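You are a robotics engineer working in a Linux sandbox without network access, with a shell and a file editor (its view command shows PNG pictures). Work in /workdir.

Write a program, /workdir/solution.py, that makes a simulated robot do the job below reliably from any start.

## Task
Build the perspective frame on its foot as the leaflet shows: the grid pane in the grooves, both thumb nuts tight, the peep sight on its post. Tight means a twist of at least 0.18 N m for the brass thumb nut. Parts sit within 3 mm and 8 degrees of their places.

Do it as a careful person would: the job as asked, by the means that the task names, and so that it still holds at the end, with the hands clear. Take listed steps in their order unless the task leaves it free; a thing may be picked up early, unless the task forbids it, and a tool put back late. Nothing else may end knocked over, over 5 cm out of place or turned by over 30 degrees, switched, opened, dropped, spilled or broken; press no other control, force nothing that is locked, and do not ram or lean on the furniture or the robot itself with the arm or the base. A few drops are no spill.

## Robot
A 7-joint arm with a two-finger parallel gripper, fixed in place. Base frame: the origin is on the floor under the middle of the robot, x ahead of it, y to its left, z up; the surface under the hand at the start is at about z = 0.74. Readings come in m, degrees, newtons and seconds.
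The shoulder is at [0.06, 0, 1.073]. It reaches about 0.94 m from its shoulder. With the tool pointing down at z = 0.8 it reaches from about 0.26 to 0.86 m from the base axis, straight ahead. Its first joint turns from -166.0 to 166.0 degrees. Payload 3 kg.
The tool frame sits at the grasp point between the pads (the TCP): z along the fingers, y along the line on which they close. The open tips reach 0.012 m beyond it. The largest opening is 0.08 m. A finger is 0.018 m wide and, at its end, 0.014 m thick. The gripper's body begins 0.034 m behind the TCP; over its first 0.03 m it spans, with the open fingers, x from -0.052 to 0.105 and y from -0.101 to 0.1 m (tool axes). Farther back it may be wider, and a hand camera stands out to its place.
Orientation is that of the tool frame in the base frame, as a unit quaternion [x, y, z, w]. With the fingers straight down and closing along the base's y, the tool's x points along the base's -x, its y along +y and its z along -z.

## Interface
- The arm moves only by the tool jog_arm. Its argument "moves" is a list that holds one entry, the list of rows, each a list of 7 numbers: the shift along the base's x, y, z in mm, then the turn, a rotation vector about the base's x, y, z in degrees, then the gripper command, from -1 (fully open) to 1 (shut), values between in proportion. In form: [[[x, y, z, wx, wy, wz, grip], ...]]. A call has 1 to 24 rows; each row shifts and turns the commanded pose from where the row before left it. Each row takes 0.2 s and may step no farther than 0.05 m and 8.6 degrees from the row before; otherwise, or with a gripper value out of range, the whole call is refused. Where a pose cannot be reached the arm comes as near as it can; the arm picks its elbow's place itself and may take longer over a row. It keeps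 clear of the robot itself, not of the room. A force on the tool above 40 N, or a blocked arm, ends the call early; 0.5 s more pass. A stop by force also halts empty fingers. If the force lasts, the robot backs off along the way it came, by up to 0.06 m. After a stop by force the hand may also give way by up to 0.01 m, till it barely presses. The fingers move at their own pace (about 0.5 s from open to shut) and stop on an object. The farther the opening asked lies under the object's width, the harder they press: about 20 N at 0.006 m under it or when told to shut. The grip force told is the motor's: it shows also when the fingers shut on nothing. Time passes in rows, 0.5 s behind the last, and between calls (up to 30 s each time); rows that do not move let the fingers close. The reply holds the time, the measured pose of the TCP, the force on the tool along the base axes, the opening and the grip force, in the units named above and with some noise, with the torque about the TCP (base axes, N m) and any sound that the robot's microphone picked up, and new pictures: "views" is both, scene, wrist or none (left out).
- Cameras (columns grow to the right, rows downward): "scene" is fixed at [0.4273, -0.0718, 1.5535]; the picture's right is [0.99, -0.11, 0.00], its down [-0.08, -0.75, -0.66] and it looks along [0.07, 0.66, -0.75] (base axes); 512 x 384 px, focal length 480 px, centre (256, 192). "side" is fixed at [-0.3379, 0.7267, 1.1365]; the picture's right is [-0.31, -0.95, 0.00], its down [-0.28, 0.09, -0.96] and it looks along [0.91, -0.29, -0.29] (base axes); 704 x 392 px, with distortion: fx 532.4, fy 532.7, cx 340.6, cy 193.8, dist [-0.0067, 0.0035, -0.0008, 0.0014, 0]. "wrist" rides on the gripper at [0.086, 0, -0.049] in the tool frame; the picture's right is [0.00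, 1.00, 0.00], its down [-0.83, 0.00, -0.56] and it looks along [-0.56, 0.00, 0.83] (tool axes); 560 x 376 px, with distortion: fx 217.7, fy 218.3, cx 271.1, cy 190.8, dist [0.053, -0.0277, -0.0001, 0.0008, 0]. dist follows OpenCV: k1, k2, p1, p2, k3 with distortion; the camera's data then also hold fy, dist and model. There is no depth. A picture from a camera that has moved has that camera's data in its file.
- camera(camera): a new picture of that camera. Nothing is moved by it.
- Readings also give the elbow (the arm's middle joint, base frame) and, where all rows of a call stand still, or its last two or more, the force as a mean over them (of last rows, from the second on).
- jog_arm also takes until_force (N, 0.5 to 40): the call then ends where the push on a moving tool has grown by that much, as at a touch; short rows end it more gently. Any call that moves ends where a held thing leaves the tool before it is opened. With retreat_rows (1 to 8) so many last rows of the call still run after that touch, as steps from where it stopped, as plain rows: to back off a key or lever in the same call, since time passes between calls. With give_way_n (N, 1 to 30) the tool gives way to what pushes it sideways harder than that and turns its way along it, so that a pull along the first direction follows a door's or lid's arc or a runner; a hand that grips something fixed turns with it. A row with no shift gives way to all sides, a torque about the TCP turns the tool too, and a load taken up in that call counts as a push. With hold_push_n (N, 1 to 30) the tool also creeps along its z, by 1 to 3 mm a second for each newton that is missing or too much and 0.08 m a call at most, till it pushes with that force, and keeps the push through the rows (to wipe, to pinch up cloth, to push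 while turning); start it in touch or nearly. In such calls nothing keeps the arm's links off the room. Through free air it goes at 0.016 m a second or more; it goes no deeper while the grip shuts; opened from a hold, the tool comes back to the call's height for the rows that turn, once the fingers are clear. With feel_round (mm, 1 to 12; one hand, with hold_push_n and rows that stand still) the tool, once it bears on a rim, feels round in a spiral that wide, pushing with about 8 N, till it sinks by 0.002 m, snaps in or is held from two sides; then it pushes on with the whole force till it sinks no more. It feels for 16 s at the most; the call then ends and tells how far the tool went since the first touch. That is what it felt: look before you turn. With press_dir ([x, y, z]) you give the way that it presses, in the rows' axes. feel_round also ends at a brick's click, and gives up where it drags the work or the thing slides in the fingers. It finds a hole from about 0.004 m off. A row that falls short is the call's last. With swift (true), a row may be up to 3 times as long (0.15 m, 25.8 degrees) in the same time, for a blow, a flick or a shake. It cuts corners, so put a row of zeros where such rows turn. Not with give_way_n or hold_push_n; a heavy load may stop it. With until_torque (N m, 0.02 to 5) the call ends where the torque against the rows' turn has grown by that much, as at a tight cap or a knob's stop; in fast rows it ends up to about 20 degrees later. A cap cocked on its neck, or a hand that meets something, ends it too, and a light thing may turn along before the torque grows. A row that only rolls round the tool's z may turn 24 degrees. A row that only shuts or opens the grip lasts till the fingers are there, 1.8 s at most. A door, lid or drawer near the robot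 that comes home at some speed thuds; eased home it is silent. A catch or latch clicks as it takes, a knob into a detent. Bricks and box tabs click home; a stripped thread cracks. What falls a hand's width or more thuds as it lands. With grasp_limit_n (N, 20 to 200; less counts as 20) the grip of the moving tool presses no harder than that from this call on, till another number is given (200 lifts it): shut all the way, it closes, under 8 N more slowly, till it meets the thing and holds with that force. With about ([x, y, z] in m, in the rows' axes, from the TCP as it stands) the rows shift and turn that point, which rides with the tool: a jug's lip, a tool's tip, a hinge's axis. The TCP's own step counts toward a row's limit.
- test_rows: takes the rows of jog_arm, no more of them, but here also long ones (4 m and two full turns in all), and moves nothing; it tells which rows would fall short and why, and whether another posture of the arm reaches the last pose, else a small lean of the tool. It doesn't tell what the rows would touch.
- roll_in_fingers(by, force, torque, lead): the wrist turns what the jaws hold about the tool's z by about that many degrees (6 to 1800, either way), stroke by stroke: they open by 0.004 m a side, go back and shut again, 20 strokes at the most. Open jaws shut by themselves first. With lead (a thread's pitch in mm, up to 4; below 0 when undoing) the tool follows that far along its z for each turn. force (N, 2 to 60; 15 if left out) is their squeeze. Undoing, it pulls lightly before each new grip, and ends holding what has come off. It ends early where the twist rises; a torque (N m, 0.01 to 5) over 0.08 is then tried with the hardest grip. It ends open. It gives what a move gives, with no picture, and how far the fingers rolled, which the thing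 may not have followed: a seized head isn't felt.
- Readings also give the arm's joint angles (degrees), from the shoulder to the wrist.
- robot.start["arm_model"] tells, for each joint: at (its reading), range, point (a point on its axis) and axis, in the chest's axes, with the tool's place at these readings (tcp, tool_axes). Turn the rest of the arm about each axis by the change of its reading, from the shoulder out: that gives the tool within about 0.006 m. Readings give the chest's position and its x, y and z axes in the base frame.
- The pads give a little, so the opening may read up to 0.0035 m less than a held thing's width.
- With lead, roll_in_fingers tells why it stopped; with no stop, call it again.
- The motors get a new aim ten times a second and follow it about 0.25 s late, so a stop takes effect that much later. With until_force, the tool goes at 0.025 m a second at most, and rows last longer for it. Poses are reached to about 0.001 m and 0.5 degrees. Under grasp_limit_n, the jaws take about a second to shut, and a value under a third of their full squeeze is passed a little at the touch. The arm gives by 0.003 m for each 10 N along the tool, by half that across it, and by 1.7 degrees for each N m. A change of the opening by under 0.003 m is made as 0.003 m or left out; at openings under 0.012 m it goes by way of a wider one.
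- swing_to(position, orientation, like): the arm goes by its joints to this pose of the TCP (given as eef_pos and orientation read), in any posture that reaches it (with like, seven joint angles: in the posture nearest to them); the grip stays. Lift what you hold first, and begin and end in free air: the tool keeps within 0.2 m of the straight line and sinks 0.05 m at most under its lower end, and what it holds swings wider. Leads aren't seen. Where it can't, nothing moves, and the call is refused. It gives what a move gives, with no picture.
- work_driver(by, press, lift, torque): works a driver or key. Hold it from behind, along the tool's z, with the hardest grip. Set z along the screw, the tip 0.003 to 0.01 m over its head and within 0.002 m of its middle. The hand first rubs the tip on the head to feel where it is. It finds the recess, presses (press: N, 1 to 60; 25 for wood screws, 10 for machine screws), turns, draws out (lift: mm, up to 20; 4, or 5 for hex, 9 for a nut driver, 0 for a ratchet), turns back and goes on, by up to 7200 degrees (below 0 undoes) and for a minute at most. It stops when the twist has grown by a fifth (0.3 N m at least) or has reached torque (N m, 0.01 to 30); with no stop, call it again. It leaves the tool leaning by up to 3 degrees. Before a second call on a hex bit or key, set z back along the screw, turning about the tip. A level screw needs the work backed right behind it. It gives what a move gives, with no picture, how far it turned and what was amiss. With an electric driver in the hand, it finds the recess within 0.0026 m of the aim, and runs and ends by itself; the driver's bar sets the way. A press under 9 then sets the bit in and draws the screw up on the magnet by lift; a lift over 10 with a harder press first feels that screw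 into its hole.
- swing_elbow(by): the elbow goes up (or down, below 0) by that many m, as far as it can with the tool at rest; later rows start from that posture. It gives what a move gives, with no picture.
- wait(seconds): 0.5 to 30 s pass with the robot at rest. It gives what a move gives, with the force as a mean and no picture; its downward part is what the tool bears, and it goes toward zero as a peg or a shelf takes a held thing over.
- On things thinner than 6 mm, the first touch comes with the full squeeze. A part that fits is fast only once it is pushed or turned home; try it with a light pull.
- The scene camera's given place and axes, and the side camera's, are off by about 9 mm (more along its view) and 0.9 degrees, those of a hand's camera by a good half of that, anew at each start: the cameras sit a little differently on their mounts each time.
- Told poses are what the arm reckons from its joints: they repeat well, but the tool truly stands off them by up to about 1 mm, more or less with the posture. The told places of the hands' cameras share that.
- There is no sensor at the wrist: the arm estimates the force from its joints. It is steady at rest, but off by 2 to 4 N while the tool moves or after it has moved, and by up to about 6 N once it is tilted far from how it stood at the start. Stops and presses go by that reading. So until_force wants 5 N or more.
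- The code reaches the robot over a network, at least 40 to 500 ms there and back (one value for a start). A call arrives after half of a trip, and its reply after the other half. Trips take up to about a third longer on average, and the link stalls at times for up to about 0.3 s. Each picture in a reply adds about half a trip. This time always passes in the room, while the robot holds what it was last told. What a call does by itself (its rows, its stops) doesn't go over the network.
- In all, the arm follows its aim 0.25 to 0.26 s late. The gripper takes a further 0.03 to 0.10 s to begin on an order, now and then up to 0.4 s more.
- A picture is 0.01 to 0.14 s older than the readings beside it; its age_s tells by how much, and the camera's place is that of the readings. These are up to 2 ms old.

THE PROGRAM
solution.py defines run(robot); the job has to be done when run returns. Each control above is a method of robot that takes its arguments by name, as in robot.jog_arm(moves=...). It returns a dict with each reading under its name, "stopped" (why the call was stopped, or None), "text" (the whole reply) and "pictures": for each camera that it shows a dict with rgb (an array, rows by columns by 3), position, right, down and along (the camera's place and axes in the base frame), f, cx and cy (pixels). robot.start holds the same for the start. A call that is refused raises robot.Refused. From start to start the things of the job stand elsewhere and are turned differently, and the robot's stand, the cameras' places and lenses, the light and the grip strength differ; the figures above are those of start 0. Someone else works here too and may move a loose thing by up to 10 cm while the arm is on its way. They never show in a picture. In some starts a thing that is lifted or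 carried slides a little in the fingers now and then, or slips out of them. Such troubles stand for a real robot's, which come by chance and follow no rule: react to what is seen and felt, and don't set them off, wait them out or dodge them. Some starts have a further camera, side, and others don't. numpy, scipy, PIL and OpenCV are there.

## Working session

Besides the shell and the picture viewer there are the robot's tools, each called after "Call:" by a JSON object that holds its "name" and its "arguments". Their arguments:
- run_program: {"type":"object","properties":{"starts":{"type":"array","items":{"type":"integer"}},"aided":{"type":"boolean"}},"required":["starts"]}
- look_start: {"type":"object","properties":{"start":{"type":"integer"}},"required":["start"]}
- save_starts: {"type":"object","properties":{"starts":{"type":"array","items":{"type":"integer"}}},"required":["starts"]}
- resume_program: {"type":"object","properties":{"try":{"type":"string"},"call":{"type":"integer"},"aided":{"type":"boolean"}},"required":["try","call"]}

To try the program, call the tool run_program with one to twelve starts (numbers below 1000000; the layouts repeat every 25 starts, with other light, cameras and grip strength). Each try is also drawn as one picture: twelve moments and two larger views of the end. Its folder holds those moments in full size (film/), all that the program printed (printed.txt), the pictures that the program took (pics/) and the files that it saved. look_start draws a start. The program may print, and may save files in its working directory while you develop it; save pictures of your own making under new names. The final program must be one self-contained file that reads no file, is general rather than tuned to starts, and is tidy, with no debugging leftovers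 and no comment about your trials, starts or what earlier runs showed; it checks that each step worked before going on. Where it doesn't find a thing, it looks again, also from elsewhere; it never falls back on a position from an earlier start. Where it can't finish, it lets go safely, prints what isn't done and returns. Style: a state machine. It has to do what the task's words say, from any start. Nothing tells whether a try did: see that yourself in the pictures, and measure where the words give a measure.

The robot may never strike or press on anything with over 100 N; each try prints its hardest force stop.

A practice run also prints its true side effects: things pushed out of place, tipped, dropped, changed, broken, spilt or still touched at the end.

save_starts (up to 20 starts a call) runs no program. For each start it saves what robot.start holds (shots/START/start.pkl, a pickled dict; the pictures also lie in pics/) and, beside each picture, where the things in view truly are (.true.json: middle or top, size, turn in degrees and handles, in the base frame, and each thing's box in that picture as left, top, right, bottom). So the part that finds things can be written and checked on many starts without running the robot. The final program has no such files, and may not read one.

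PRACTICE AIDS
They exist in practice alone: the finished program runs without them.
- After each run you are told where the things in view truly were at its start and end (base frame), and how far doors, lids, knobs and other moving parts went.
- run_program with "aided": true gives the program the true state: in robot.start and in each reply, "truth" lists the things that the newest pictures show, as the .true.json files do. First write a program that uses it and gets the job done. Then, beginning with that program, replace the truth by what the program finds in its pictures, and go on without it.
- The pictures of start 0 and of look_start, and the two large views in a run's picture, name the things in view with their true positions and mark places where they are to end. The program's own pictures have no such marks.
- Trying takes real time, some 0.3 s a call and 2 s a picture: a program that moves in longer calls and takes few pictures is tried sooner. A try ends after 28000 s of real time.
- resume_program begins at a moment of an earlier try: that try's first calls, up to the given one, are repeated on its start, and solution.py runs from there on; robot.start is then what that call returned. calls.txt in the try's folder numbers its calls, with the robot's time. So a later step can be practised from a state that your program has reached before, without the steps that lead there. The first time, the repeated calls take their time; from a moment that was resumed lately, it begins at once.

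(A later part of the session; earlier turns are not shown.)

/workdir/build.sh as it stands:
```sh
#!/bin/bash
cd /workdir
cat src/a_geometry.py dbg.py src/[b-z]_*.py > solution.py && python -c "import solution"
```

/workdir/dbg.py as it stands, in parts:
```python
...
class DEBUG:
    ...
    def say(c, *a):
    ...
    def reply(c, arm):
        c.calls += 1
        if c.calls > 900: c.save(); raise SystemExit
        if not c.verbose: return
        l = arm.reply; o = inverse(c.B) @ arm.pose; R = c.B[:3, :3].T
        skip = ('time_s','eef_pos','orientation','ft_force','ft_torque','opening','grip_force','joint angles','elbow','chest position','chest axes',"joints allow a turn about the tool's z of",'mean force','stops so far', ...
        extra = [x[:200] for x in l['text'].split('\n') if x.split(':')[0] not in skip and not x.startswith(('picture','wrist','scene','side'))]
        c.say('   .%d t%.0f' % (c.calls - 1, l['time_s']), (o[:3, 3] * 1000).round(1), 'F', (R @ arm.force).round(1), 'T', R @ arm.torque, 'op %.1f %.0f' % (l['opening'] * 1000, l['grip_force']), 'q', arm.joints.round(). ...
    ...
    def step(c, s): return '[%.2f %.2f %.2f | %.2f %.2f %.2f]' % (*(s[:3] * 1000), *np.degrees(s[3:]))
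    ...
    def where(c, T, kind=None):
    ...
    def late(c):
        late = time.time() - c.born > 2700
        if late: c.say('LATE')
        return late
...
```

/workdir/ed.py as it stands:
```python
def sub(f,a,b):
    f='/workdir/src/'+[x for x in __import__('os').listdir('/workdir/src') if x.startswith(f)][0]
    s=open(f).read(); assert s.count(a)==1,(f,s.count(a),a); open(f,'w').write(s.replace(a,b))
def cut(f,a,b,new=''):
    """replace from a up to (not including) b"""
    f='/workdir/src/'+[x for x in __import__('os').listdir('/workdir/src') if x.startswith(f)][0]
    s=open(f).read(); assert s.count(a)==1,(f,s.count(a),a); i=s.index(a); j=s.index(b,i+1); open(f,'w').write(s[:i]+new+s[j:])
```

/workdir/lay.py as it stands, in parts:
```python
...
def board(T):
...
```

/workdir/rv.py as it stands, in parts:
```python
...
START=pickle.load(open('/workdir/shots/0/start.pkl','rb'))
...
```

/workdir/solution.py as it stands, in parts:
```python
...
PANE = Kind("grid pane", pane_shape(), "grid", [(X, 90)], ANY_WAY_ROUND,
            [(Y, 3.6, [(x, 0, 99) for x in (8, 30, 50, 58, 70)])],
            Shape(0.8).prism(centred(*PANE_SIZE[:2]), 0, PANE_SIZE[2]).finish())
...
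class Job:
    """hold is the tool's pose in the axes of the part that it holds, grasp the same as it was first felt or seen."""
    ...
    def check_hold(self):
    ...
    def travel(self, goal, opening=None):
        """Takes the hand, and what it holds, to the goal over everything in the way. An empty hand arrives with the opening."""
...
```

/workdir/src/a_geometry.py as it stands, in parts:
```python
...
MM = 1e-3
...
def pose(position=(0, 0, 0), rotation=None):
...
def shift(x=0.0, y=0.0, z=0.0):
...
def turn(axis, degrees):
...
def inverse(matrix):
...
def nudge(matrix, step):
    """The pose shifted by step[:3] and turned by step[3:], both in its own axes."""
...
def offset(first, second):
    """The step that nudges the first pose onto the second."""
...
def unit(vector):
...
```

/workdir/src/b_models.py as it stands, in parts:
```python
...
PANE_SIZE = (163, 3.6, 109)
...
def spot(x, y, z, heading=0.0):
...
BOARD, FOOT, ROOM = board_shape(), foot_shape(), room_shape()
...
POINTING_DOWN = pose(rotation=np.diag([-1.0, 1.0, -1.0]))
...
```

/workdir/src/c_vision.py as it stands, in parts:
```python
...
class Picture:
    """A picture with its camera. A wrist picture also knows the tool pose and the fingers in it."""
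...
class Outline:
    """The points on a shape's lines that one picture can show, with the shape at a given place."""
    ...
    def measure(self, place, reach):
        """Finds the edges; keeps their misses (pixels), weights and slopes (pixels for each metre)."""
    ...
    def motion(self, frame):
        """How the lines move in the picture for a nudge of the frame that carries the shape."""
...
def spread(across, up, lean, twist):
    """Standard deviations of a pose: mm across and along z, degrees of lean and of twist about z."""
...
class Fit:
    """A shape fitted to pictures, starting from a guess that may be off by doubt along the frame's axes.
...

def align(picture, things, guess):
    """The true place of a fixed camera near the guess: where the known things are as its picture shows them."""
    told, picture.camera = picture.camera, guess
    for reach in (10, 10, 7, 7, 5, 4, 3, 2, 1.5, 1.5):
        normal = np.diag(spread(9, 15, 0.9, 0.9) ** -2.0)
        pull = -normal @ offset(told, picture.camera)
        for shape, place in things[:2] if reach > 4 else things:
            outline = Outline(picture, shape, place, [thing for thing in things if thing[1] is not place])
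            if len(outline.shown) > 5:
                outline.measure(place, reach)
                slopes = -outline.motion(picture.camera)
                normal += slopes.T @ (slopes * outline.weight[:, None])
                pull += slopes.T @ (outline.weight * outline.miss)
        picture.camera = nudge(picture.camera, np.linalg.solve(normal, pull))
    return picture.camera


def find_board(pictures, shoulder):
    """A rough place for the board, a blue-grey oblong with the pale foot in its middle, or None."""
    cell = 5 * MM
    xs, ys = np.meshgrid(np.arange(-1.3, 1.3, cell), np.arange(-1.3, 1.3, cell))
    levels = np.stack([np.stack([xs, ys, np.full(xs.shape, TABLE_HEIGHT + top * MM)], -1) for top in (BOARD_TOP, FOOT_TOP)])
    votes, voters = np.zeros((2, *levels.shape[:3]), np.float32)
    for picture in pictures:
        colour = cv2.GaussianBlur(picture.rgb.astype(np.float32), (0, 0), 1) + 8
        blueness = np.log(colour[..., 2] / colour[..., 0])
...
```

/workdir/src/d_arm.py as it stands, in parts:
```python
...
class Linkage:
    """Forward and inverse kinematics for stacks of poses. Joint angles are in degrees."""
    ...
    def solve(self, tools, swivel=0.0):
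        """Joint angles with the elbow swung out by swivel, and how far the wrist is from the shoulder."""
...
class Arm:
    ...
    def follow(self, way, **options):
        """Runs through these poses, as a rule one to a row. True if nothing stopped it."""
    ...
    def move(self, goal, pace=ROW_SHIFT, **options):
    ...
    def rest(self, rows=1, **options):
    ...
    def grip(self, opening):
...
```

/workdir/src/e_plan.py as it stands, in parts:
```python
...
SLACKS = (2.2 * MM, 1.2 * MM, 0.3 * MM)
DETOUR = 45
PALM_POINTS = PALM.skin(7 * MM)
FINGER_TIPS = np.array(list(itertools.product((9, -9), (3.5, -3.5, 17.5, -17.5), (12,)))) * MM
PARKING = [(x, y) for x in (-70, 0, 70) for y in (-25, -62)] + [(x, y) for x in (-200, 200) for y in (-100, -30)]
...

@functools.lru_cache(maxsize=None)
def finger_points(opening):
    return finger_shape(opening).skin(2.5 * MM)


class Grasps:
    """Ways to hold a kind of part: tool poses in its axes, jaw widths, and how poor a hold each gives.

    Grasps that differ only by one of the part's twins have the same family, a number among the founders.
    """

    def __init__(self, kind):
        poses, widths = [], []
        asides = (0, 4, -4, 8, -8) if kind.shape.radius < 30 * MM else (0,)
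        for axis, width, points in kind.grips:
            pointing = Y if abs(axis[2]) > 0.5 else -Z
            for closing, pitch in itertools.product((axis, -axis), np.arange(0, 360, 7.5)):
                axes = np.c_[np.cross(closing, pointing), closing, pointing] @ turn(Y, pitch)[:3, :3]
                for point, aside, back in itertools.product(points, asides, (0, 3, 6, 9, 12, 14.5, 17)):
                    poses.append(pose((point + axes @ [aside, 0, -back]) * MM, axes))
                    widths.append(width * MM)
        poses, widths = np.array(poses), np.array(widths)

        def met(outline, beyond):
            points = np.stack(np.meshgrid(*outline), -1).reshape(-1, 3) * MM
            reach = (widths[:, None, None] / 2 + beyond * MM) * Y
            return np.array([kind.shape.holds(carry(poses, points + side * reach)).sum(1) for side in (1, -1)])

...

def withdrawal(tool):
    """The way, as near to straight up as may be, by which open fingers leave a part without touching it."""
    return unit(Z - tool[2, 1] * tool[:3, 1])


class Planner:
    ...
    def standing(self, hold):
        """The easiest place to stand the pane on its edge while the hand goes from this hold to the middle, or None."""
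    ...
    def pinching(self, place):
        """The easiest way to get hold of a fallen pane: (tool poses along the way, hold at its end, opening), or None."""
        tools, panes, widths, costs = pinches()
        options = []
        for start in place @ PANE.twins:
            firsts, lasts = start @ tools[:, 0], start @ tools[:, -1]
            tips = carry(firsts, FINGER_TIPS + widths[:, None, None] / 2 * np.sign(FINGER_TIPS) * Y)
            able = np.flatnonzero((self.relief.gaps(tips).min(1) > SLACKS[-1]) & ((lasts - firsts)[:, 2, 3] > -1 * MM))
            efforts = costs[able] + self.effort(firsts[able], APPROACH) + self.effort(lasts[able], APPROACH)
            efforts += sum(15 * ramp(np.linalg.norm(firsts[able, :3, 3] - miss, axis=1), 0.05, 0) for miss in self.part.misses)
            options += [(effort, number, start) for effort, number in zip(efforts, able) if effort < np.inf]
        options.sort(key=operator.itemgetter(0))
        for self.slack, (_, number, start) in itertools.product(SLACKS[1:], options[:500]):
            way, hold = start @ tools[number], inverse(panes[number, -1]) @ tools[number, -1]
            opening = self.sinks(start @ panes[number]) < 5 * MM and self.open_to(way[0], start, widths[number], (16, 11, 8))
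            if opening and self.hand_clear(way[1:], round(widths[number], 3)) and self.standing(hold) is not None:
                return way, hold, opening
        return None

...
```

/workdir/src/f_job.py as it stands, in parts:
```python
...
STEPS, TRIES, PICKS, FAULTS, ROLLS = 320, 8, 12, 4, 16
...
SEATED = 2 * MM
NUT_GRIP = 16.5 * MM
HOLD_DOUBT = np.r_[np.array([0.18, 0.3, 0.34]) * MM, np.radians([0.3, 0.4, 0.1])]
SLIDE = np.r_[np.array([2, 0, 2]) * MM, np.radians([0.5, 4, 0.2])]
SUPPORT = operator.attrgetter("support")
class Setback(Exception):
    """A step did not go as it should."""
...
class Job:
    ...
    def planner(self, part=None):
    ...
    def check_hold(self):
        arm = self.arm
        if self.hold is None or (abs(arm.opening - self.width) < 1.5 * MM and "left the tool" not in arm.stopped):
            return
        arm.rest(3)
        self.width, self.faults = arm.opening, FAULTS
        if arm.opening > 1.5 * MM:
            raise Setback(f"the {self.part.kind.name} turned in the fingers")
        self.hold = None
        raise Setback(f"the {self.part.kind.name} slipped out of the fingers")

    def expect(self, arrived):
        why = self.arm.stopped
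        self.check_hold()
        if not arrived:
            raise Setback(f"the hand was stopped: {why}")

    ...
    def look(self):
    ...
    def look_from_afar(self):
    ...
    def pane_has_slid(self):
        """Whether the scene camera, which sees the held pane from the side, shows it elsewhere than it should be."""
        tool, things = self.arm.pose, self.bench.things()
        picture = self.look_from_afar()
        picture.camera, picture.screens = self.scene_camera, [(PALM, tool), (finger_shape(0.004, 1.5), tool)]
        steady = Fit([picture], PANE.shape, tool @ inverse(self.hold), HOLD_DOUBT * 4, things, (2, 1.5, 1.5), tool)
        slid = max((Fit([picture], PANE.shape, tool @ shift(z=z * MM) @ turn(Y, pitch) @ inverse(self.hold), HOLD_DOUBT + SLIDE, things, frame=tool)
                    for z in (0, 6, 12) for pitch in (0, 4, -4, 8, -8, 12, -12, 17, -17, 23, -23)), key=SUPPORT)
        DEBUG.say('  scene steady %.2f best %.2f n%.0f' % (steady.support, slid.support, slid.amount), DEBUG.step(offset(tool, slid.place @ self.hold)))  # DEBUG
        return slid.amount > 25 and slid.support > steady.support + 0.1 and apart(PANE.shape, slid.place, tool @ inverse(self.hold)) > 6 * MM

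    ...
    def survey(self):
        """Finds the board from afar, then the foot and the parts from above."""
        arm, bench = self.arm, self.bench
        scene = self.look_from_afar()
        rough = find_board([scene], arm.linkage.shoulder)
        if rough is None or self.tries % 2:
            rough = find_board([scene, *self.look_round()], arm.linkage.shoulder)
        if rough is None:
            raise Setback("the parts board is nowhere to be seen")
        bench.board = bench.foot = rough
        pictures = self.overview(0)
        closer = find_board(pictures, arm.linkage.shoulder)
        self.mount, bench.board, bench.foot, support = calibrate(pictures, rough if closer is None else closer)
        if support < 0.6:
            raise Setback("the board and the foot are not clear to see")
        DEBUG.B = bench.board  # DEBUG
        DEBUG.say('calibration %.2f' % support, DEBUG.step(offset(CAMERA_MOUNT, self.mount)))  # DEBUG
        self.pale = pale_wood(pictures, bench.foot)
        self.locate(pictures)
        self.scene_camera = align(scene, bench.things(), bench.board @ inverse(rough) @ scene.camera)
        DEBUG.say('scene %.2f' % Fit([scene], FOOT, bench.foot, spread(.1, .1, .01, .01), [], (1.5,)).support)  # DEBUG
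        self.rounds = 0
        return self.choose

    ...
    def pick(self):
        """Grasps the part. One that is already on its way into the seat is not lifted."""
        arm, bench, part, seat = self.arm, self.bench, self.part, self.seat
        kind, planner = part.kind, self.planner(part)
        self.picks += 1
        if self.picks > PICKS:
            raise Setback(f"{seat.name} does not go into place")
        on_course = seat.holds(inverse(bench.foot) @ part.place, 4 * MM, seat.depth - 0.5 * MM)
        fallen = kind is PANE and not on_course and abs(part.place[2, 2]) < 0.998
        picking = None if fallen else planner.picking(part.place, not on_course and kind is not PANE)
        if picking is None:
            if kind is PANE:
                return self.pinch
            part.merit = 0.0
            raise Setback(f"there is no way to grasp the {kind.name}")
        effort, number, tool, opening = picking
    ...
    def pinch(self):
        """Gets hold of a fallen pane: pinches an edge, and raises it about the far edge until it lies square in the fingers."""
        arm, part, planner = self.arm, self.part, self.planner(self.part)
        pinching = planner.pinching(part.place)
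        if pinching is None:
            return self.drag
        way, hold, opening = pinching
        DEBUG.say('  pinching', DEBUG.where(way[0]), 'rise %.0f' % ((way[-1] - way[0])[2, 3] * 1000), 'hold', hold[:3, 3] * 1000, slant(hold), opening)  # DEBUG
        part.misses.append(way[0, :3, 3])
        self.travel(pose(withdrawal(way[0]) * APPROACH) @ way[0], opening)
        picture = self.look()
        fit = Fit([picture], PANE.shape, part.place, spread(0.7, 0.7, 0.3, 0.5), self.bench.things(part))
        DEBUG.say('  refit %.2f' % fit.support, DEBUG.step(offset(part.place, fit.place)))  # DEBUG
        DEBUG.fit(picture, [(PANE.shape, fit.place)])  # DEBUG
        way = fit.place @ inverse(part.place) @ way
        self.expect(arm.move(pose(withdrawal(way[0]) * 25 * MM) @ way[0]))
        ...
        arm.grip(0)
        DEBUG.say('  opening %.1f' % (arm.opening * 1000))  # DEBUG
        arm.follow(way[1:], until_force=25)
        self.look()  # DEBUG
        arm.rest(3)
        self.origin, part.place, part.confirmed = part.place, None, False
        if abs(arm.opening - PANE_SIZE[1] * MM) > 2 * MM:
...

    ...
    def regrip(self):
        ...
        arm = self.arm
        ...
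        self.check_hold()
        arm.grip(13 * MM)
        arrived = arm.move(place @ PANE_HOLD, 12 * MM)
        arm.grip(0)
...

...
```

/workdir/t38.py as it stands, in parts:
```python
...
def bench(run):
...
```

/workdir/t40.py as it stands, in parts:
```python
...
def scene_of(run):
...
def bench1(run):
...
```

```bash
cd /workdir && python - <<'E'
from ed import *
cut('c_','''def align(picture, things, guess):''','''def find_board(''','''def align(picture, things, guess):
    """The true place of a fixed camera, where the known things are as its picture shows them; None if they never are."""
    told = picture.camera
    others = [shift(x * MM, y * MM) @ told for x, y in itertools.product((0, 18, -18, 36, -36), repeat=2)]
    for picture.camera in [guess, *others]:
        for reach in (10, 10, 7, 7, 5, 4, 3, 2, 1.5, 1.5):
            normal = np.diag(spread(9, 15, 0.9, 0.9) ** -2.0)
            pull = -normal @ offset(told, picture.camera)
            for shape, place in things[:2] if reach > 4 else things:
                outline = Outline(picture, shape, place, [thing for thing in things if thing[1] is not place])
                if len(outline.shown) > 5:
                    outline.measure(place, reach)
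                    slopes = -outline.motion(picture.camera)
                    normal += slopes.T @ (slopes * outline.weight[:, None])
                    pull += slopes.T @ (outline.weight * outline.miss)
            picture.camera = nudge(picture.camera, np.linalg.solve(normal, pull))
        if Fit([picture], *things[1], spread(0.1, 0.1, 0.01, 0.01), [], (1.5,)).support > 0.72:
            return picture.camera
    return None


''')
sub('f_','''        tool, things = self.arm.pose, self.bench.things()
        picture = self.look_from_afar()
''','''        if self.scene_camera is None or self.picks > PICKS // 2:
            return False
        tool, things = self.arm.pose, self.bench.things()
        picture = self.look_from_afar()
''')
sub('f_','''        DEBUG.say('scene %.2f' % Fit([scene], FOOT, bench.foot, spread(.1, .1, .01, .01), [], (1.5,)).support)  # DEBUG
''','''        DEBUG.say('scene', self.scene_camera is not None)  # DEBUG
''')
sub('f_','''        self.picks += 1
        if self.picks > PICKS:
            raise Setback(f"{seat.name} does not go into place")
        on_course''','''        self.count_pick()
        on_course''')
sub('f_','''    def expect(self, arrived):''','''    def count_pick(self):
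        self.picks += 1
        if self.picks > PICKS:
            raise Setback(f"{self.seat.name} does not go into place")

    def expect(self, arrived):''')
sub('f_','''        arm = self.arm
        place = self.planner(self.part).standing(self.hold)
''','''        arm = self.arm
        self.count_pick()
        place = self.planner(self.part).standing(self.hold)
''')
# deeper grip at the end of the pinch
cut('e_','''@functools.lru_cache(maxsize=None)
def pinches():''','''def withdrawal(tool):''','''@functools.lru_cache(maxsize=None)
def pinches():
    """Ways to pinch an edge of the pane with the jaws askew, raise it until they are square to it, and reach deeper.

    Returns the tool's and the pane's poses along each way (in the pane's first axes), the jaw widths, and the costs.
    """
    length, thickness, height = PANE_SIZE
    edges = [(spot(x, 0, height, 180) @ POINTING_DOWN, height, (0, 20, -20)) for x in np.linspace(-66, 66, 7)]
    edges += [(spot(end * length / 2, 0, z, 180) @ POINTING_DOWN @ turn(Y, -90 * end), length, (30 * end, 45 * end))
              for end in (1, -1) for z in (94, 76)]
    found = []
    for (edge, across, pitches), askew, bite in itertools.product(edges, range(-70, 71, 5), (FULL_BITE, 15, 11, 8, 5)):
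        raised, slope = np.r_[np.linspace(0, askew, 7), askew], math.cos(math.radians(askew))
        hinged = [edge @ shift(z=across * MM) @ turn(X, angle) @ shift(z=-across * MM) for angle in raised]
        gapes, bites = bite * np.tan(np.radians(askew - raised)), [bite] * 7 + [FULL_BITE]
        for pitch in pitches:
            corner = 9 * abs(math.sin(math.radians(pitch)))
            if bite - corner > 4 and bite / slope < 27:
                tip = 12 * math.cos(math.radians(pitch)) + corner
                tools = [frame @ turn(X, askew - angle) @ spot(0, gape / 2, depth - tip) @ turn(Y, pitch)
                         for frame, angle, gape, depth in zip(hinged, raised, gapes, bites)]
                found.append((tools, hinged @ inverse(edge), (abs(gapes[0]) + thickness / slope) * MM,
                              60 / (bite - corner) + (askew / 13) ** 2 + abs(pitch) / 10 + abs(edge[0, 3]) / 0.04))
    return [np.array(column) for column in zip(*found)]


''')
sub('e_','''DETOUR = 45
''','''DETOUR = 45
FULL_BITE = 21
''')
sub('e_','''firsts, lasts = start @ tools[:, 0], start @ tools[:, -1]''','''firsts, lasts = start @ tools[:, 0], start @ tools[:, -2]''')
sub('f_','''        arm.follow(way[1:], until_force=25)
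        self.look()  # DEBUG
        arm.rest(3)
''','''        arm.follow(way[1:-1], until_force=25)
        self.look()  # DEBUG
        deeper = (way[-1] - way[-2])[:3, 3]
        if np.linalg.norm(deeper) > 1 * MM < arm.opening and not arm.move(pose(unit(deeper) * 25 * MM) @ arm.aim, 2 * MM, until_force=8):
            arm.grip(LOOSE_GRIP)
            arm.move(pose(deeper) @ arm.aim, 5 * MM)
        arm.grip(0)
        self.look()  # DEBUG
''')
sub('f_','''        arm.grip(13 * MM)
''','''        arm.grip(LOOSE_GRIP)
''')
sub('f_','''NUT_GRIP = 16.5 * MM
''','''NUT_GRIP = 16.5 * MM
LOOSE_GRIP = 13 * MM
''')
sub('f_','''        """Gets hold of a fallen pane: pinches an edge, and raises it about the far edge until it lies square in the fingers."""''','''        """Gets hold of a fallen pane: pinches an edge, and raises it about the far edge until it lies square in the fingers.

        With the far edge pressed onto whatever bears it, the fingers can be loosened to take a deeper hold.
        """''')
E
cat > t40b.py <<'E'
from t40 import *
link=Linkage(START)
for run in ['036_start431','035_start420','035_start423','034_start341']:
    d=scene_of(run); b,old=bench1(run); p=Picture(d); told=p.camera; rough=find_board([p],link.shoulder)
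    for g in (b.board@inverse(rough)@told,told):
        t=time.time(); p.camera=told; c=align(p,b.things(),g); print(run,c is not None and DEBUG.step(offset(told,c)),'%.1f'%(time.time()-t))
E
python t40b.py; python t38.py | tail -28 | cut -c1-170
```

```text
036_start431 [-0.13 -5.02 -10.90 | -1.84 -0.81 -0.58] 4.8
036_start431 [-0.13 -5.02 -10.90 | -1.84 -0.81 -0.58] 5.0
035_start420 [4.71 -1.91 -11.09 | 0.09 -1.77 -0.50] 0.4
035_start420 [4.53 -1.99 -11.05 | 0.09 -1.76 -0.51] 1.1
035_start423 [10.75 -1.33 -19.15 | 0.34 0.77 0.11] 0.4
035_start423 [10.71 -1.36 -19.15 | 0.34 0.78 0.10] 1.5
034_start341 [-5.66 1.63 3.62 | 1.48 -0.46 -0.55] 0.4
034_start341 False 9.9
2697 0.949880838394165
035_start401 0.2s slack 1.2 (230.2,5.0,78.6) z[-0.32  0.53 -0.79] x-171 slant 38 askew 30 rise 39 hold [  0.   0. 102.] 20 op 0.032
035_start402 0.1s slack 1.2 (217.9,90.7,116.0) z[ 0.    0.09 -1.  ] x0 slant 5 askew 5 rise -0 hold [-22.  -0. 100.] 0 op 0.021
035_start403 0.2s slack 1.2 (177.7,8.3,81.0) z[-0.34  0.63 -0.7 ] x-172 slant 46 askew 25 rise 34 hold [  0.   0. 102.] 20 op 0.03
035_start405 0.1s slack 1.2 (196.3,89.5,127.5) z[-0.09  0.09 -0.99] x-180 slant 7 askew 5 rise -0 hold [ 44.   0. 100.] 0 op 0.021
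035_start406 0.1s slack 1.2 (195.9,-53.3,37.8) z[ 0.24 -0.11 -0.96] x65 slant 16 askew 65 rise 72 hold [-22.  -0. 100.] 0 op 0.042
035_start410 none 0.0s drag 0.0s None
035_start412 0.1s slack 1.2 (177.8,15.5,50.6) z[-0.07  0.51 -0.86] x-7 slant 31 askew 60 rise 80 hold [  0.   0. 100.] 0 op 0.042
035_start417 none 0.3s drag 0.0s None
035_start419 0.1s slack 1.2 (226.4,5.7,39.1) z[-0.47  0.04 -0.88] x-95 slant 28 askew 65 rise 87 hold [-22.  -0. 100.] 0 op 0.034
035_start420 0.1s slack 1.2 (249.8,4.8,37.9) z[ 0.06  0.44 -0.9 ] x171 slant 26 askew 65 rise 85 hold [-22.  -0. 100.] 0 op 0.034
035_start423 0.2s slack 1.2 (243.7,4.2,79.0) z[-0.34  0.57 -0.75] x13 slant 41 askew 25 rise 33 hold [ -0.  -0. 102.] 20 op 0.03
035_start424 0.2s slack 1.2 (243.0,-6.0,81.8) z[-0.09  0.34 -0.93] x-8 slant 21 askew 35 rise 36 hold [ -0.   0. 100.] 0 op 0.035
035_start401 flat 2 -83 0.2s slack 1.2 (2.2,-128.7,43.5) z[ 0.34  0.54 -0.77] x168 slant 40 askew 55 rise 78 hold [  0.  -0. 102.] 20 op 0.036
035_start401 flat -74 -19 0.1s slack 1.2 (-141.7,-65.3,43.2) z[ 0.02  0.57 -0.82] x-2 slant 35 askew 55 rise 77 hold [-66.   0. 100.] 0 op 0.038
035_start401 flat 0 -20 none 0.0s drag 0.1s ('(-0.0,-20.0,51.9) z[ 0.  0. -1.] x-105', array([-14., -14.,   0.]))
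035_start401 flat 20 -45 0.1s slack 1.2 (48.9,-102.3,43.5) z[-0.47  0.17 -0.87] x-110 slant 30 askew 60 rise 81 hold [ 44.  -0. 100.] 0 op 0.042
035_start401 flat -220 -40 none 0.0s drag 0.5s ('(-220.0,-40.0,27.9) z[ 0.  0. -1.] x-135', array([ -0., -50.,   0.]))
035_start403 flat 2 -83 0.1s slack 1.2 (68.2,-128.7,43.5) z[-0.34  0.54 -0.77] x-168 slant 40 askew 55 rise 78 hold [-66.  -0. 102.] 20 op 0.036
035_start403 flat -74 -19 0.1s slack 1.2 (-141.7,-65.3,43.2) z[ 0.02  0.57 -0.82] x-2 slant 35 askew 55 rise 77 hold [-66.   0. 100.] 0 op 0.038
035_start403 flat 0 -20 none 0.0s drag 0.1s ('(-0.0,-20.0,51.9) z[ 0.  0. -1.] x-105', array([-14., -14.,   0.]))
035_start403 flat 20 -45 0.2s slack 1.2 (-42.8,-102.2,46.0) z[ 0.62  0.24 -0.75] x-36 slant 41 askew 60 rise 128 hold [75.  0. 94.] 60 op 0.042
035_start403 flat -220 -40 none 0.0s drag 0.0s None
035_start424 flat 2 -83 0.1s slack 1.2 (-41.8,-128.7,43.5) z[ 0.34  0.54 -0.77] x-12 slant 40 askew 55 rise 78 hold [-44.   0. 102.] 20 op 0.036
035_start424 flat -74 -19 0.1s slack 1.2 (-141.7,-65.3,43.2) z[ 0.02  0.57 -0.82] x-2 slant 35 askew 55 rise 77 hold [-66.   0. 100.] 0 op 0.038
035_start424 flat 0 -20 none 0.0s drag 0.1s ('(0.0,-20.0,51.9) z[-0.  0. -1.] x-105', array([-14., -14.,   0.]))
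035_start424 flat 20 -45 0.1s slack 1.2 (48.9,-102.3,43.5) z[-0.47  0.17 -0.87] x-110 slant 30 askew 60 rise 81 hold [ 44.  -0. 100.] 0 op 0.042
035_start424 flat -220 -40 none 0.0s drag 0.0s None
```

```bash
cd /workdir && python - <<'E'
from ed import *
sub('f_','''if np.linalg.norm(deeper) > 1 * MM < arm.opening and not arm.move(pose(unit(deeper) * 25 * MM) @ arm.aim, 2 * MM, until_force=8):''',
'''shallow = min(np.linalg.norm(deeper), arm.opening) > 1 * MM
        if shallow and not arm.move(pose(unit(deeper) * 25 * MM) @ arm.aim, 2 * MM, until_force=8):''')
E
sed -i 's/c.calls > 900/c.calls > 520/; s/c.born > 2700/c.born > 2600/' dbg.py
cat > harness3.py <<'E'


# practice only: lets the pane fall once
_examine = Job.examine
def examine(self):
    nxt = _examine(self)
    if self.part.kind is not PANE or getattr(DEBUG, 'dropped', False): return nxt
    DEBUG.dropped = True
    rng = np.random.default_rng(int(self.robot.start['pictures']['scene']['rgb'][::7, ::7].sum()) + SEED)
    arm = self.arm; u = rng.random()
    if u < 0.35:
        arm.move(shift(z=0.08) @ arm.aim); goal = self.bench.board @ shift(-0.04, -0.01, 0.01) @ inverse(self.bench.board) @ arm.aim
    elif u < 0.7:
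        self.travel(self.bench.board @ spot(rng.uniform(-50, 50), rng.uniform(25, 50), rng.uniform(200, 260), rng.uniform(-8, 8)) @ turn(X, rng.uniform(2, 7)) @ self.hold)
        goal = shift(z=-0.01) @ arm.aim
    else:
        self.travel(self.bench.board @ spot(rng.uniform(-30, 30), rng.uniform(-10, 22), 36 + rng.uniform(25, 50), rng.uniform(-8, 8)) @ turn(X, 7) @ self.hold)
        goal = arm.aim
    arm.squeeze = 0.6; arm.move(goal); arm.rest(3); arm.move(shift(z=0.03) @ arm.aim); arm.grip(0)
    DEBUG.say('DROPPED at', DEBUG.where(arm.pose @ inverse(self.hold), PANE))
    self.check_hold()
    return nxt
Job.examine = examine
SEED = 2
E
cp -r src src_bak_2240; ./build.sh && cat harness3.py >> solution.py && python -c "import solution"
```

```text
(no output)
```

Call:
{"name": "run_program", "arguments": {"starts": [451,453,456,457,459,460,463,465,466,468,469,474], "aided": true}}

```text
start 451: the program ran to its end; ended at 981 s after 462 calls; force stops 1, the hardest at 40 N; side effects: none; picture: runs/037_start451/film.png
truly, at the start (base frame, m): lipped sill middle [0.378, 0.691, 0.761], turned -148.0 degrees; head rail middle [0.162, 0.715, 0.746], turned -135.0 degrees; grooved stile middle [0.249, 0.734, 0.807], turned -45.0 degrees; grooved stile middle [0.32, 0.804, 0.807], turned -45.0 degrees; grid pane middle [0.732, 0.449, 0.81], turned -45.0 degrees; sight post middle [0.64, 0.414, 0.791], turned -45.0 degrees; peep sight middle [0.747, 0.333, 0.774], turned -68.0 degrees; brass thumb nut middle [0.595, 0.323, 0.759], turned 22.0 degrees; brass thumb nut middle [0.664, 0.227, 0.753], turned -24.0 degrees
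truly, at the end (base frame, m): lipped sill middle [0.545, 0.6, 0.785], turned 135.0 degrees; head rail middle [0.162, 0.715, 0.746], turned -135.0 degrees; grooved stile middle [0.482, 0.661, 0.843], turned -45.0 degrees; grooved stile middle [0.606, 0.539, 0.843], turned 135.0 degrees; grid pane middle [0.45, 0.558, 0.778], turned -43.0 degrees; sight post middle [0.643, 0.416, 0.791], turned -45.0 degrees; peep sight middle [0.75, 0.335, 0.774], turned -68.0 degrees; brass thumb nut middle [0.597, 0.325, 0.759], turned 22.0 degrees; brass thumb nut middle [0.665, 0.227, 0.752], turned -25.0 degrees; frame foot middle [0.502, 0.557, 0.835], turned -45.0 degrees; frame parts board middle [0.501, 0.557, 0.757], turned -45.0 degrees; perspective frame leaflet middle [0.675, 0.76, 0.873], turned -45.0 degrees
Stopped because the grid pane does not go into place. Not done: the grid pane, the head rail, the right thumb nut, the left thumb nut, the post, the peep sight.

start 453: the program ran to its end; ended at 1070 s after 284 calls; force stops 0; side effects: none; picture: runs/037_start453/film.png
truly, at the start (base frame, m): lipped sill middle [0.449, 0.605, 0.761], turned 45.0 degrees; head rail middle [0.403, 0.651, 0.758], turned 45.0 degrees; grooved stile middle [0.32, 0.663, 0.807], turned -45.0 degrees; grooved stile middle [0.391, 0.734, 0.807], turned -45.0 degrees; grid pane middle [0.803, 0.378, 0.81], turned -45.0 degrees; sight post middle [0.711, 0.343, 0.791], turned -45.0 degrees; peep sight middle [0.551, 0.303, 0.774], turned -32.0 degrees; brass thumb nut middle [0.746, 0.167, 0.75], turned -168.0 degrees; brass thumb nut middle [0.635, 0.305, 0.759], turned -47.0 degrees
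truly, at the end (base frame, m): lipped sill middle [0.613, 0.528, 0.785], turned -45.0 degrees; head rail middle [0.613, 0.527, 0.904], turned -45.0 degrees; grooved stile middle [0.551, 0.59, 0.843], turned -44.0 degrees; grooved stile middle [0.675, 0.466, 0.843], turned 134.0 degrees; grid pane middle [0.613, 0.529, 0.842], turned 135.0 degrees; sight post middle [0.522, 0.438, 0.797], turned -45.0 degrees; peep sight middle [0.522, 0.438, 0.844], turned -45.0 degrees; brass thumb nut middle [0.549, 0.591, 0.917], turned -159.0 degrees; brass thumb nut middle [0.676, 0.464, 0.917], turned -68.0 degrees; frame foot middle [0.57, 0.485, 0.835], turned -45.0 degrees; frame parts board middle [0.57, 0.485, 0.757], turned -45.0 degrees; perspective frame leaflet middle [0.77, 0.67, 0.873], turned -45.0 degrees
The frame is built.

start 456: the program ran to its end; ended at 977 s after 295 calls; force stops 0; side effects: none; picture: runs/037_start456/film.png
truly, at the start (base frame, m): lipped sill middle [0.449, 0.605, 0.761], turned 45.0 degrees; head rail middle [0.403, 0.651, 0.758], turned 45.0 degrees; grooved stile middle [0.32, 0.663, 0.807], turned -45.0 degrees; grooved stile middle [0.391, 0.734, 0.807], turned -45.0 degrees; grid pane middle [0.803, 0.378, 0.81], turned -45.0 degrees; sight post middle [0.711, 0.343, 0.791], turned -45.0 degrees; peep sight middle [0.738, 0.192, 0.774], turned -85.0 degrees; brass thumb nut middle [0.763, 0.235, 0.759], turned -175.0 degrees; brass thumb nut middle [0.55, 0.318, 0.759], turned -22.0 degrees; frame foot middle [0.569, 0.484, 0.835], turned -45.0 degrees; frame parts board middle [0.569, 0.484, 0.757], turned -45.0 degrees
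truly, at the end (base frame, m): lipped sill middle [0.612, 0.527, 0.785], turned -45.0 degrees; head rail middle [0.612, 0.527, 0.904], turned -45.0 degrees; grooved stile middle [0.55, 0.588, 0.843], turned -44.0 degrees; grooved stile middle [0.674, 0.465, 0.843], turned 135.0 degrees; grid pane middle [0.612, 0.527, 0.842], turned 135.0 degrees; sight post middle [0.521, 0.437, 0.797], turned -45.0 degrees; peep sight middle [0.521, 0.437, 0.844], turned -45.0 degrees; brass thumb nut middle [0.548, 0.59, 0.917], turned -179.0 degrees; brass thumb nut middle [0.675, 0.463, 0.917], turned -36.0 degrees; frame foot middle [0.569, 0.484, 0.835], turned -45.0 degrees; frame parts board middle [0.569, 0.484, 0.757], turned -45.0 degrees; perspective frame leaflet middle [0.749, 0.684, 0.873], turned -45.0 degrees
The frame is built.

start 457: the program ran to its end; ended at 1272 s after 520 calls; force stops 0; side effects: none; picture: runs/037_start457/film.png
truly, at the start (base frame, m): lipped sill middle [0.343, 0.711, 0.761], turned 45.0 degrees; head rail middle [0.31, 0.785, 0.758], turned 57.0 degrees; grooved stile middle [0.214, 0.769, 0.807], turned -45.0 degrees; grooved stile middle [0.285, 0.84, 0.807], turned -45.0 degrees; grid pane middle [0.696, 0.484, 0.81], turned -45.0 degrees; sight post middle [0.605, 0.449, 0.791], turned -45.0 degrees; peep sight middle [0.544, 0.323, 0.774], turned -84.0 degrees; brass thumb nut middle [0.611, 0.287, 0.759], turned -66.0 degrees; brass thumb nut middle [0.475, 0.338, 0.753], turned -50.0 degrees; frame foot middle [0.463, 0.59, 0.835], turned -45.0 degrees
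truly, at the end (base frame, m): lipped sill middle [0.509, 0.634, 0.785], turned -45.0 degrees; head rail middle [0.312, 0.785, 0.758], turned 57.0 degrees; grooved stile middle [0.447, 0.695, 0.843], turned -44.0 degrees; grooved stile middle [0.571, 0.573, 0.843], turned 136.0 degrees; grid pane middle [0.428, 0.595, 0.778], turned 133.0 degrees; sight post middle [0.608, 0.451, 0.791], turned -45.0 degrees; peep sight middle [0.548, 0.325, 0.774], turned -83.0 degrees; brass thumb nut middle [0.615, 0.289, 0.759], turned -66.0 degrees; brass thumb nut middle [0.475, 0.338, 0.753], turned -50.0 degrees; frame foot middle [0.467, 0.591, 0.835], turned -44.0 degrees; frame parts board middle [0.466, 0.592, 0.757], turned -45.0 degrees; perspective frame leaflet middle [0.654, 0.789, 0.873], turned -45.0 degrees

start 459: the program ran to its end; ended at 789 s after 335 calls; force stops 0; side effects: none; picture: runs/037_start459/film.png
truly, at the start (base frame, m): lipped sill middle [0.343, 0.711, 0.761], turned 45.0 degrees; head rail middle [0.337, 0.816, 0.758], turned -136.0 degrees; grooved stile middle [0.214, 0.769, 0.807], turned -45.0 degrees; grooved stile middle [0.285, 0.84, 0.807], turned -45.0 degrees; grid pane middle [0.696, 0.484, 0.81], turned -45.0 degrees; sight post middle [0.605, 0.449, 0.791], turned -45.0 degrees; peep sight middle [0.548, 0.305, 0.774], turned -54.0 degrees; brass thumb nut middle [0.414, 0.407, 0.752], turned 124.0 degrees; brass thumb nut middle [0.652, 0.426, 0.759], turned 91.0 degrees
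truly, at the end (base frame, m): lipped sill middle [0.506, 0.633, 0.785], turned -45.0 degrees; head rail middle [0.337, 0.816, 0.758], turned -136.0 degrees; grooved stile middle [0.444, 0.695, 0.843], turned -45.0 degrees; grooved stile middle [0.568, 0.571, 0.843], turned 136.0 degrees; grid pane middle [0.303, 0.484, 0.751], turned 177.0 degrees; sight post middle [0.605, 0.449, 0.791], turned -45.0 degrees; peep sight middle [0.548, 0.305, 0.774], turned -54.0 degrees; brass thumb nut middle [0.413, 0.407, 0.751], turned 122.0 degrees; brass thumb nut middle [0.652, 0.426, 0.759], turned 91.0 degrees; frame foot middle [0.463, 0.591, 0.835], turned -45.0 degrees; frame parts board middle [0.463, 0.59, 0.757], turned -45.0 degrees
Stopped because there is no way to grasp the grid pane. Not done: the grid pane, the head rail, the right thumb nut, the left thumb nut, the post, the peep sight.

start 460: the program ran to its end; ended at 1070 s after 330 calls; force stops 1, the hardest at 40 N; side effects: none; picture: runs/037_start460/film.png
truly, at the start (base frame, m): lipped sill middle [0.52, 0.534, 0.761], turned 45.0 degrees; head rail middle [0.474, 0.58, 0.758], turned 45.0 degrees; grooved stile middle [0.391, 0.592, 0.807], turned -45.0 degrees; grooved stile middle [0.461, 0.663, 0.807], turned -45.0 degrees; grid pane middle [0.873, 0.308, 0.81], turned -45.0 degrees; sight post middle [0.781, 0.272, 0.791], turned -45.0 degrees; peep sight middle [0.668, 0.194, 0.774], turned -63.0 degrees; brass thumb nut middle [0.836, 0.113, 0.749], turned 66.0 degrees; brass thumb nut middle [0.732, 0.218, 0.759], turned 56.0 degrees; frame foot middle [0.64, 0.414, 0.835], turned -45.0 degrees; frame parts board middle [0.64, 0.414, 0.757], turned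 -45.0 degrees
truly, at the end (base frame, m): lipped sill middle [0.684, 0.457, 0.785], turned -45.0 degrees; head rail middle [0.684, 0.458, 0.904], turned -45.0 degrees; grooved stile middle [0.622, 0.519, 0.843], turned -46.0 degrees; grooved stile middle [0.746, 0.395, 0.843], turned 137.0 degrees; grid pane middle [0.683, 0.457, 0.842], turned -45.0 degrees; sight post middle [0.594, 0.367, 0.797], turned -45.0 degrees; peep sight middle [0.594, 0.367, 0.844], turned -45.0 degrees; brass thumb nut middle [0.62, 0.521, 0.917], turned -158.0 degrees; brass thumb nut middle [0.748, 0.394, 0.917], turned 47.0 degrees; frame foot middle [0.641, 0.415, 0.835], turned -45.0 degrees; frame parts board middle [0.641, 0.415, 0.757], turned -45.0 degrees; perspective frame leaflet middle [0.827, 0.601, 0.873], turned -45.0 degrees
The frame is built.

start 463: the program ran to its end; ended at 766 s after 371 calls; force stops 0; side effects: none; picture: runs/037_start463/film.png
truly, at the start (base frame, m): lipped sill middle [0.414, 0.64, 0.761], turned 45.0 degrees; head rail middle [0.345, 0.658, 0.758], turned -132.0 degrees; grooved stile middle [0.285, 0.698, 0.807], turned -45.0 degrees; grooved stile middle [0.355, 0.769, 0.807], turned -45.0 degrees; grid pane middle [0.767, 0.414, 0.81], turned -45.0 degrees; sight post middle [0.675, 0.378, 0.791], turned -45.0 degrees; peep sight middle [0.606, 0.255, 0.774], turned -92.0 degrees; brass thumb nut middle [0.539, 0.276, 0.749], turned -179.0 degrees; brass thumb nut middle [0.773, 0.258, 0.748], turned -48.0 degrees
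truly, at the end (base frame, m): lipped sill middle [0.578, 0.562, 0.785], turned -45.0 degrees; head rail middle [0.346, 0.657, 0.758], turned -132.0 degrees; grooved stile middle [0.516, 0.623, 0.843], turned -45.0 degrees; grooved stile middle [0.639, 0.499, 0.843], turned 135.0 degrees; grid pane middle [0.553, 0.383, 0.778], turned 135.0 degrees; sight post middle [0.676, 0.378, 0.791], turned -45.0 degrees; peep sight middle [0.607, 0.255, 0.774], turned -92.0 degrees; brass thumb nut middle [0.539, 0.276, 0.748], turned -180.0 degrees; brass thumb nut middle [0.773, 0.258, 0.747], turned -48.0 degrees; frame foot middle [0.535, 0.519, 0.835], turned -45.0 degrees; frame parts board middle [0.534, 0.519, 0.757], turned -45.0 degrees; perspective frame leaflet middle [0.738, 0.704, 0.873], turned -45.0 degrees
Stopped because the grid pane slipped out of the fingers. Not done: the grid pane, the head rail, the right thumb nut, the left thumb nut, the post, the peep sight.

start 465: the program ran to its end; ended at 1373 s after 434 calls; force stops 0; side effects: none; picture: runs/037_start465/film.png
truly, at the start (base frame, m): lipped sill middle [0.409, 0.588, 0.761], turned -158.0 degrees; head rail middle [0.413, 0.785, 0.758], turned -42.0 degrees; grooved stile middle [0.32, 0.663, 0.807], turned -45.0 degrees; grooved stile middle [0.391, 0.734, 0.807], turned -45.0 degrees; grid pane middle [0.803, 0.378, 0.81], turned -45.0 degrees; sight post middle [0.711, 0.343, 0.791], turned -45.0 degrees; peep sight middle [0.552, 0.316, 0.774], turned -36.0 degrees; brass thumb nut middle [0.717, 0.267, 0.759], turned 96.0 degrees; brass thumb nut middle [0.762, 0.352, 0.759], turned 91.0 degrees
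truly, at the end (base frame, m): lipped sill middle [0.612, 0.528, 0.785], turned 135.0 degrees; head rail middle [0.612, 0.528, 0.904], turned -45.0 degrees; grooved stile middle [0.55, 0.589, 0.843], turned -45.0 degrees; grooved stile middle [0.674, 0.465, 0.843], turned 135.0 degrees; grid pane middle [0.612, 0.527, 0.842], turned 135.0 degrees; sight post middle [0.522, 0.437, 0.797], turned -45.0 degrees; peep sight middle [0.522, 0.437, 0.844], turned -45.0 degrees; brass thumb nut middle [0.548, 0.591, 0.917], turned 100.0 degrees; brass thumb nut middle [0.676, 0.464, 0.917], turned 61.0 degrees; frame foot middle [0.57, 0.485, 0.835], turned -45.0 degrees; frame parts board middle [0.569, 0.485, 0.757], turned -45.0 degrees; perspective frame leaflet middle [0.757, 0.681, 0.873], turned -45.0 degrees
The frame is built.

start 466: the program ran to its end; ended at 1651 s after 420 calls; force stops 0; side effects: none; picture: runs/037_start466/film.png
truly, at the start (base frame, m): lipped sill middle [0.402, 0.699, 0.761], turned 32.0 degrees; head rail middle [0.332, 0.721, 0.758], turned 45.0 degrees; grooved stile middle [0.249, 0.734, 0.807], turned -45.0 degrees; grooved stile middle [0.32, 0.804, 0.807], turned -45.0 degrees; grid pane middle [0.732, 0.449, 0.81], turned -45.0 degrees; sight post middle [0.64, 0.414, 0.791], turned -45.0 degrees; peep sight middle [0.439, 0.414, 0.774], turned -162.0 degrees; brass thumb nut middle [0.771, 0.333, 0.752], turned 93.0 degrees; brass thumb nut middle [0.619, 0.291, 0.759], turned -118.0 degrees; frame foot middle [0.499, 0.555, 0.835], turned -45.0 degrees; frame parts board middle [0.499, 0.555, 0.757], turned -45.0 degrees
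truly, at the end (base frame, m): lipped sill middle [0.542, 0.597, 0.785], turned -45.0 degrees; head rail middle [0.542, 0.598, 0.904], turned -45.0 degrees; grooved stile middle [0.48, 0.66, 0.843], turned -45.0 degrees; grooved stile middle [0.603, 0.536, 0.843], turned 136.0 degrees; grid pane middle [0.542, 0.598, 0.842], turned -45.0 degrees; sight post middle [0.451, 0.508, 0.797], turned -45.0 degrees; peep sight middle [0.451, 0.507, 0.844], turned 135.0 degrees; brass thumb nut middle [0.478, 0.661, 0.917], turned 83.0 degrees; brass thumb nut middle [0.605, 0.534, 0.917], turned -120.0 degrees; frame foot middle [0.499, 0.555, 0.835], turned -45.0 degrees; frame parts board middle [0.499, 0.555, 0.757], turned -45.0 degrees; perspective frame leaflet middle [0.673, 0.76, 0.873], turned -45.0 degrees
The frame is built.

start 468: the program ran to its end; ended at 1399 s after 377 calls; force stops 0; side effects: none; picture: runs/037_start468/film.png
truly, at the start (base frame, m): lipped sill middle [0.343, 0.711, 0.761], turned 45.0 degrees; head rail middle [0.297, 0.757, 0.758], turned 45.0 degrees; grooved stile middle [0.214, 0.769, 0.807], turned -45.0 degrees; grooved stile middle [0.285, 0.84, 0.807], turned -45.0 degrees; grid pane middle [0.696, 0.484, 0.81], turned -45.0 degrees; sight post middle [0.605, 0.449, 0.791], turned -45.0 degrees; peep sight middle [0.67, 0.445, 0.774], turned -75.0 degrees; brass thumb nut middle [0.531, 0.305, 0.759], turned 176.0 degrees; brass thumb nut middle [0.682, 0.342, 0.759], turned 176.0 degrees; frame foot middle [0.463, 0.59, 0.835], turned -45.0 degrees; frame parts board middle [0.463, 0.59, 0.757], turned -45.0 degrees
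truly, at the end (base frame, m): lipped sill middle [0.505, 0.633, 0.785], turned -45.0 degrees; head rail middle [0.505, 0.633, 0.904], turned -45.0 degrees; grooved stile middle [0.443, 0.695, 0.843], turned -44.0 degrees; grooved stile middle [0.567, 0.571, 0.843], turned 135.0 degrees; grid pane middle [0.505, 0.633, 0.842], turned -45.0 degrees; sight post middle [0.414, 0.543, 0.797], turned -45.0 degrees; peep sight middle [0.414, 0.543, 0.844], turned 135.0 degrees; brass thumb nut middle [0.441, 0.697, 0.917], turned -180.0 degrees; brass thumb nut middle [0.568, 0.569, 0.917], turned 152.0 degrees; frame foot middle [0.462, 0.591, 0.835], turned -45.0 degrees; frame parts board middle [0.463, 0.59, 0.757], turned -45.0 degrees; perspective frame leaflet middle [0.65, 0.778, 0.873], turned -45.0 degrees
The frame is built.

start 469: the program ran to its end; ended at 991 s after 440 calls; force stops 0; side effects: none; picture: runs/037_start469/film.png
truly, at the start (base frame, m): lipped sill middle [0.414, 0.64, 0.761], turned 45.0 degrees; head rail middle [0.368, 0.686, 0.758], turned 45.0 degrees; grooved stile middle [0.285, 0.698, 0.807], turned -45.0 degrees; grooved stile middle [0.355, 0.769, 0.807], turned -45.0 degrees; grid pane middle [0.767, 0.414, 0.81], turned -45.0 degrees; sight post middle [0.675, 0.378, 0.791], turned -45.0 degrees; peep sight middle [0.506, 0.33, 0.774], turned -125.0 degrees; brass thumb nut middle [0.774, 0.349, 0.759], turned 40.0 degrees; brass thumb nut middle [0.721, 0.241, 0.759], turned 138.0 degrees; frame foot middle [0.534, 0.52, 0.835], turned -45.0 degrees; frame parts board middle [0.534, 0.52, 0.757], turned -45.0 degrees
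truly, at the end (base frame, m): lipped sill middle [0.578, 0.563, 0.785], turned 135.0 degrees; head rail middle [0.368, 0.687, 0.758], turned 45.0 degrees; grooved stile middle [0.516, 0.626, 0.843], turned -44.0 degrees; grooved stile middle [0.64, 0.502, 0.843], turned 135.0 degrees; grid pane middle [0.401, 0.431, 0.753], turned -46.0 degrees; sight post middle [0.676, 0.379, 0.791], turned -45.0 degrees; peep sight middle [0.507, 0.33, 0.774], turned -125.0 degrees; brass thumb nut middle [0.775, 0.349, 0.759], turned 40.0 degrees; brass thumb nut middle [0.721, 0.242, 0.759], turned 138.0 degrees; frame foot middle [0.535, 0.521, 0.835], turned -45.0 degrees; frame parts board middle [0.535, 0.52, 0.757], turned -45.0 degrees; perspective frame leaflet middle [0.721, 0.707, 0.873], turned -45.0 degrees
Stopped because there is no way to grasp the grid pane. Not done: the grid pane, the head rail, the right thumb nut, the left thumb nut, the post, the peep sight.

start 474: the program ran to its end; ended at 1046 s after 281 calls; force stops 0; side effects: none; picture: runs/037_start474/film.png
truly, at the start (base frame, m): lipped sill middle [0.414, 0.64, 0.761], turned 45.0 degrees; head rail middle [0.395, 0.723, 0.758], turned 42.0 degrees; grooved stile middle [0.285, 0.698, 0.807], turned -45.0 degrees; grooved stile middle [0.355, 0.769, 0.807], turned -45.0 degrees; grid pane middle [0.767, 0.414, 0.81], turned -45.0 degrees; sight post middle [0.675, 0.378, 0.791], turned -45.0 degrees; peep sight middle [0.6, 0.274, 0.774], turned -16.0 degrees; brass thumb nut middle [0.713, 0.276, 0.759], turned 149.0 degrees; brass thumb nut middle [0.684, 0.23, 0.759], turned 26.0 degrees
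truly, at the end (base frame, m): lipped sill middle [0.576, 0.562, 0.785], turned -45.0 degrees; head rail middle [0.576, 0.562, 0.904], turned -45.0 degrees; grooved stile middle [0.514, 0.624, 0.843], turned -44.0 degrees; grooved stile middle [0.637, 0.5, 0.843], turned 136.0 degrees; grid pane middle [0.576, 0.562, 0.842], turned 135.0 degrees; sight post middle [0.485, 0.471, 0.797], turned -45.0 degrees; peep sight middle [0.486, 0.472, 0.844], turned -45.0 degrees; brass thumb nut middle [0.639, 0.498, 0.917], turned 124.0 degrees; brass thumb nut middle [0.512, 0.626, 0.917], turned 34.0 degrees; frame foot middle [0.533, 0.519, 0.835], turned -45.0 degrees; frame parts board middle [0.534, 0.52, 0.757], turned -45.0 degrees; perspective frame leaflet middle [0.75, 0.691, 0.873], turned -44.0 degrees
The frame is built.
```

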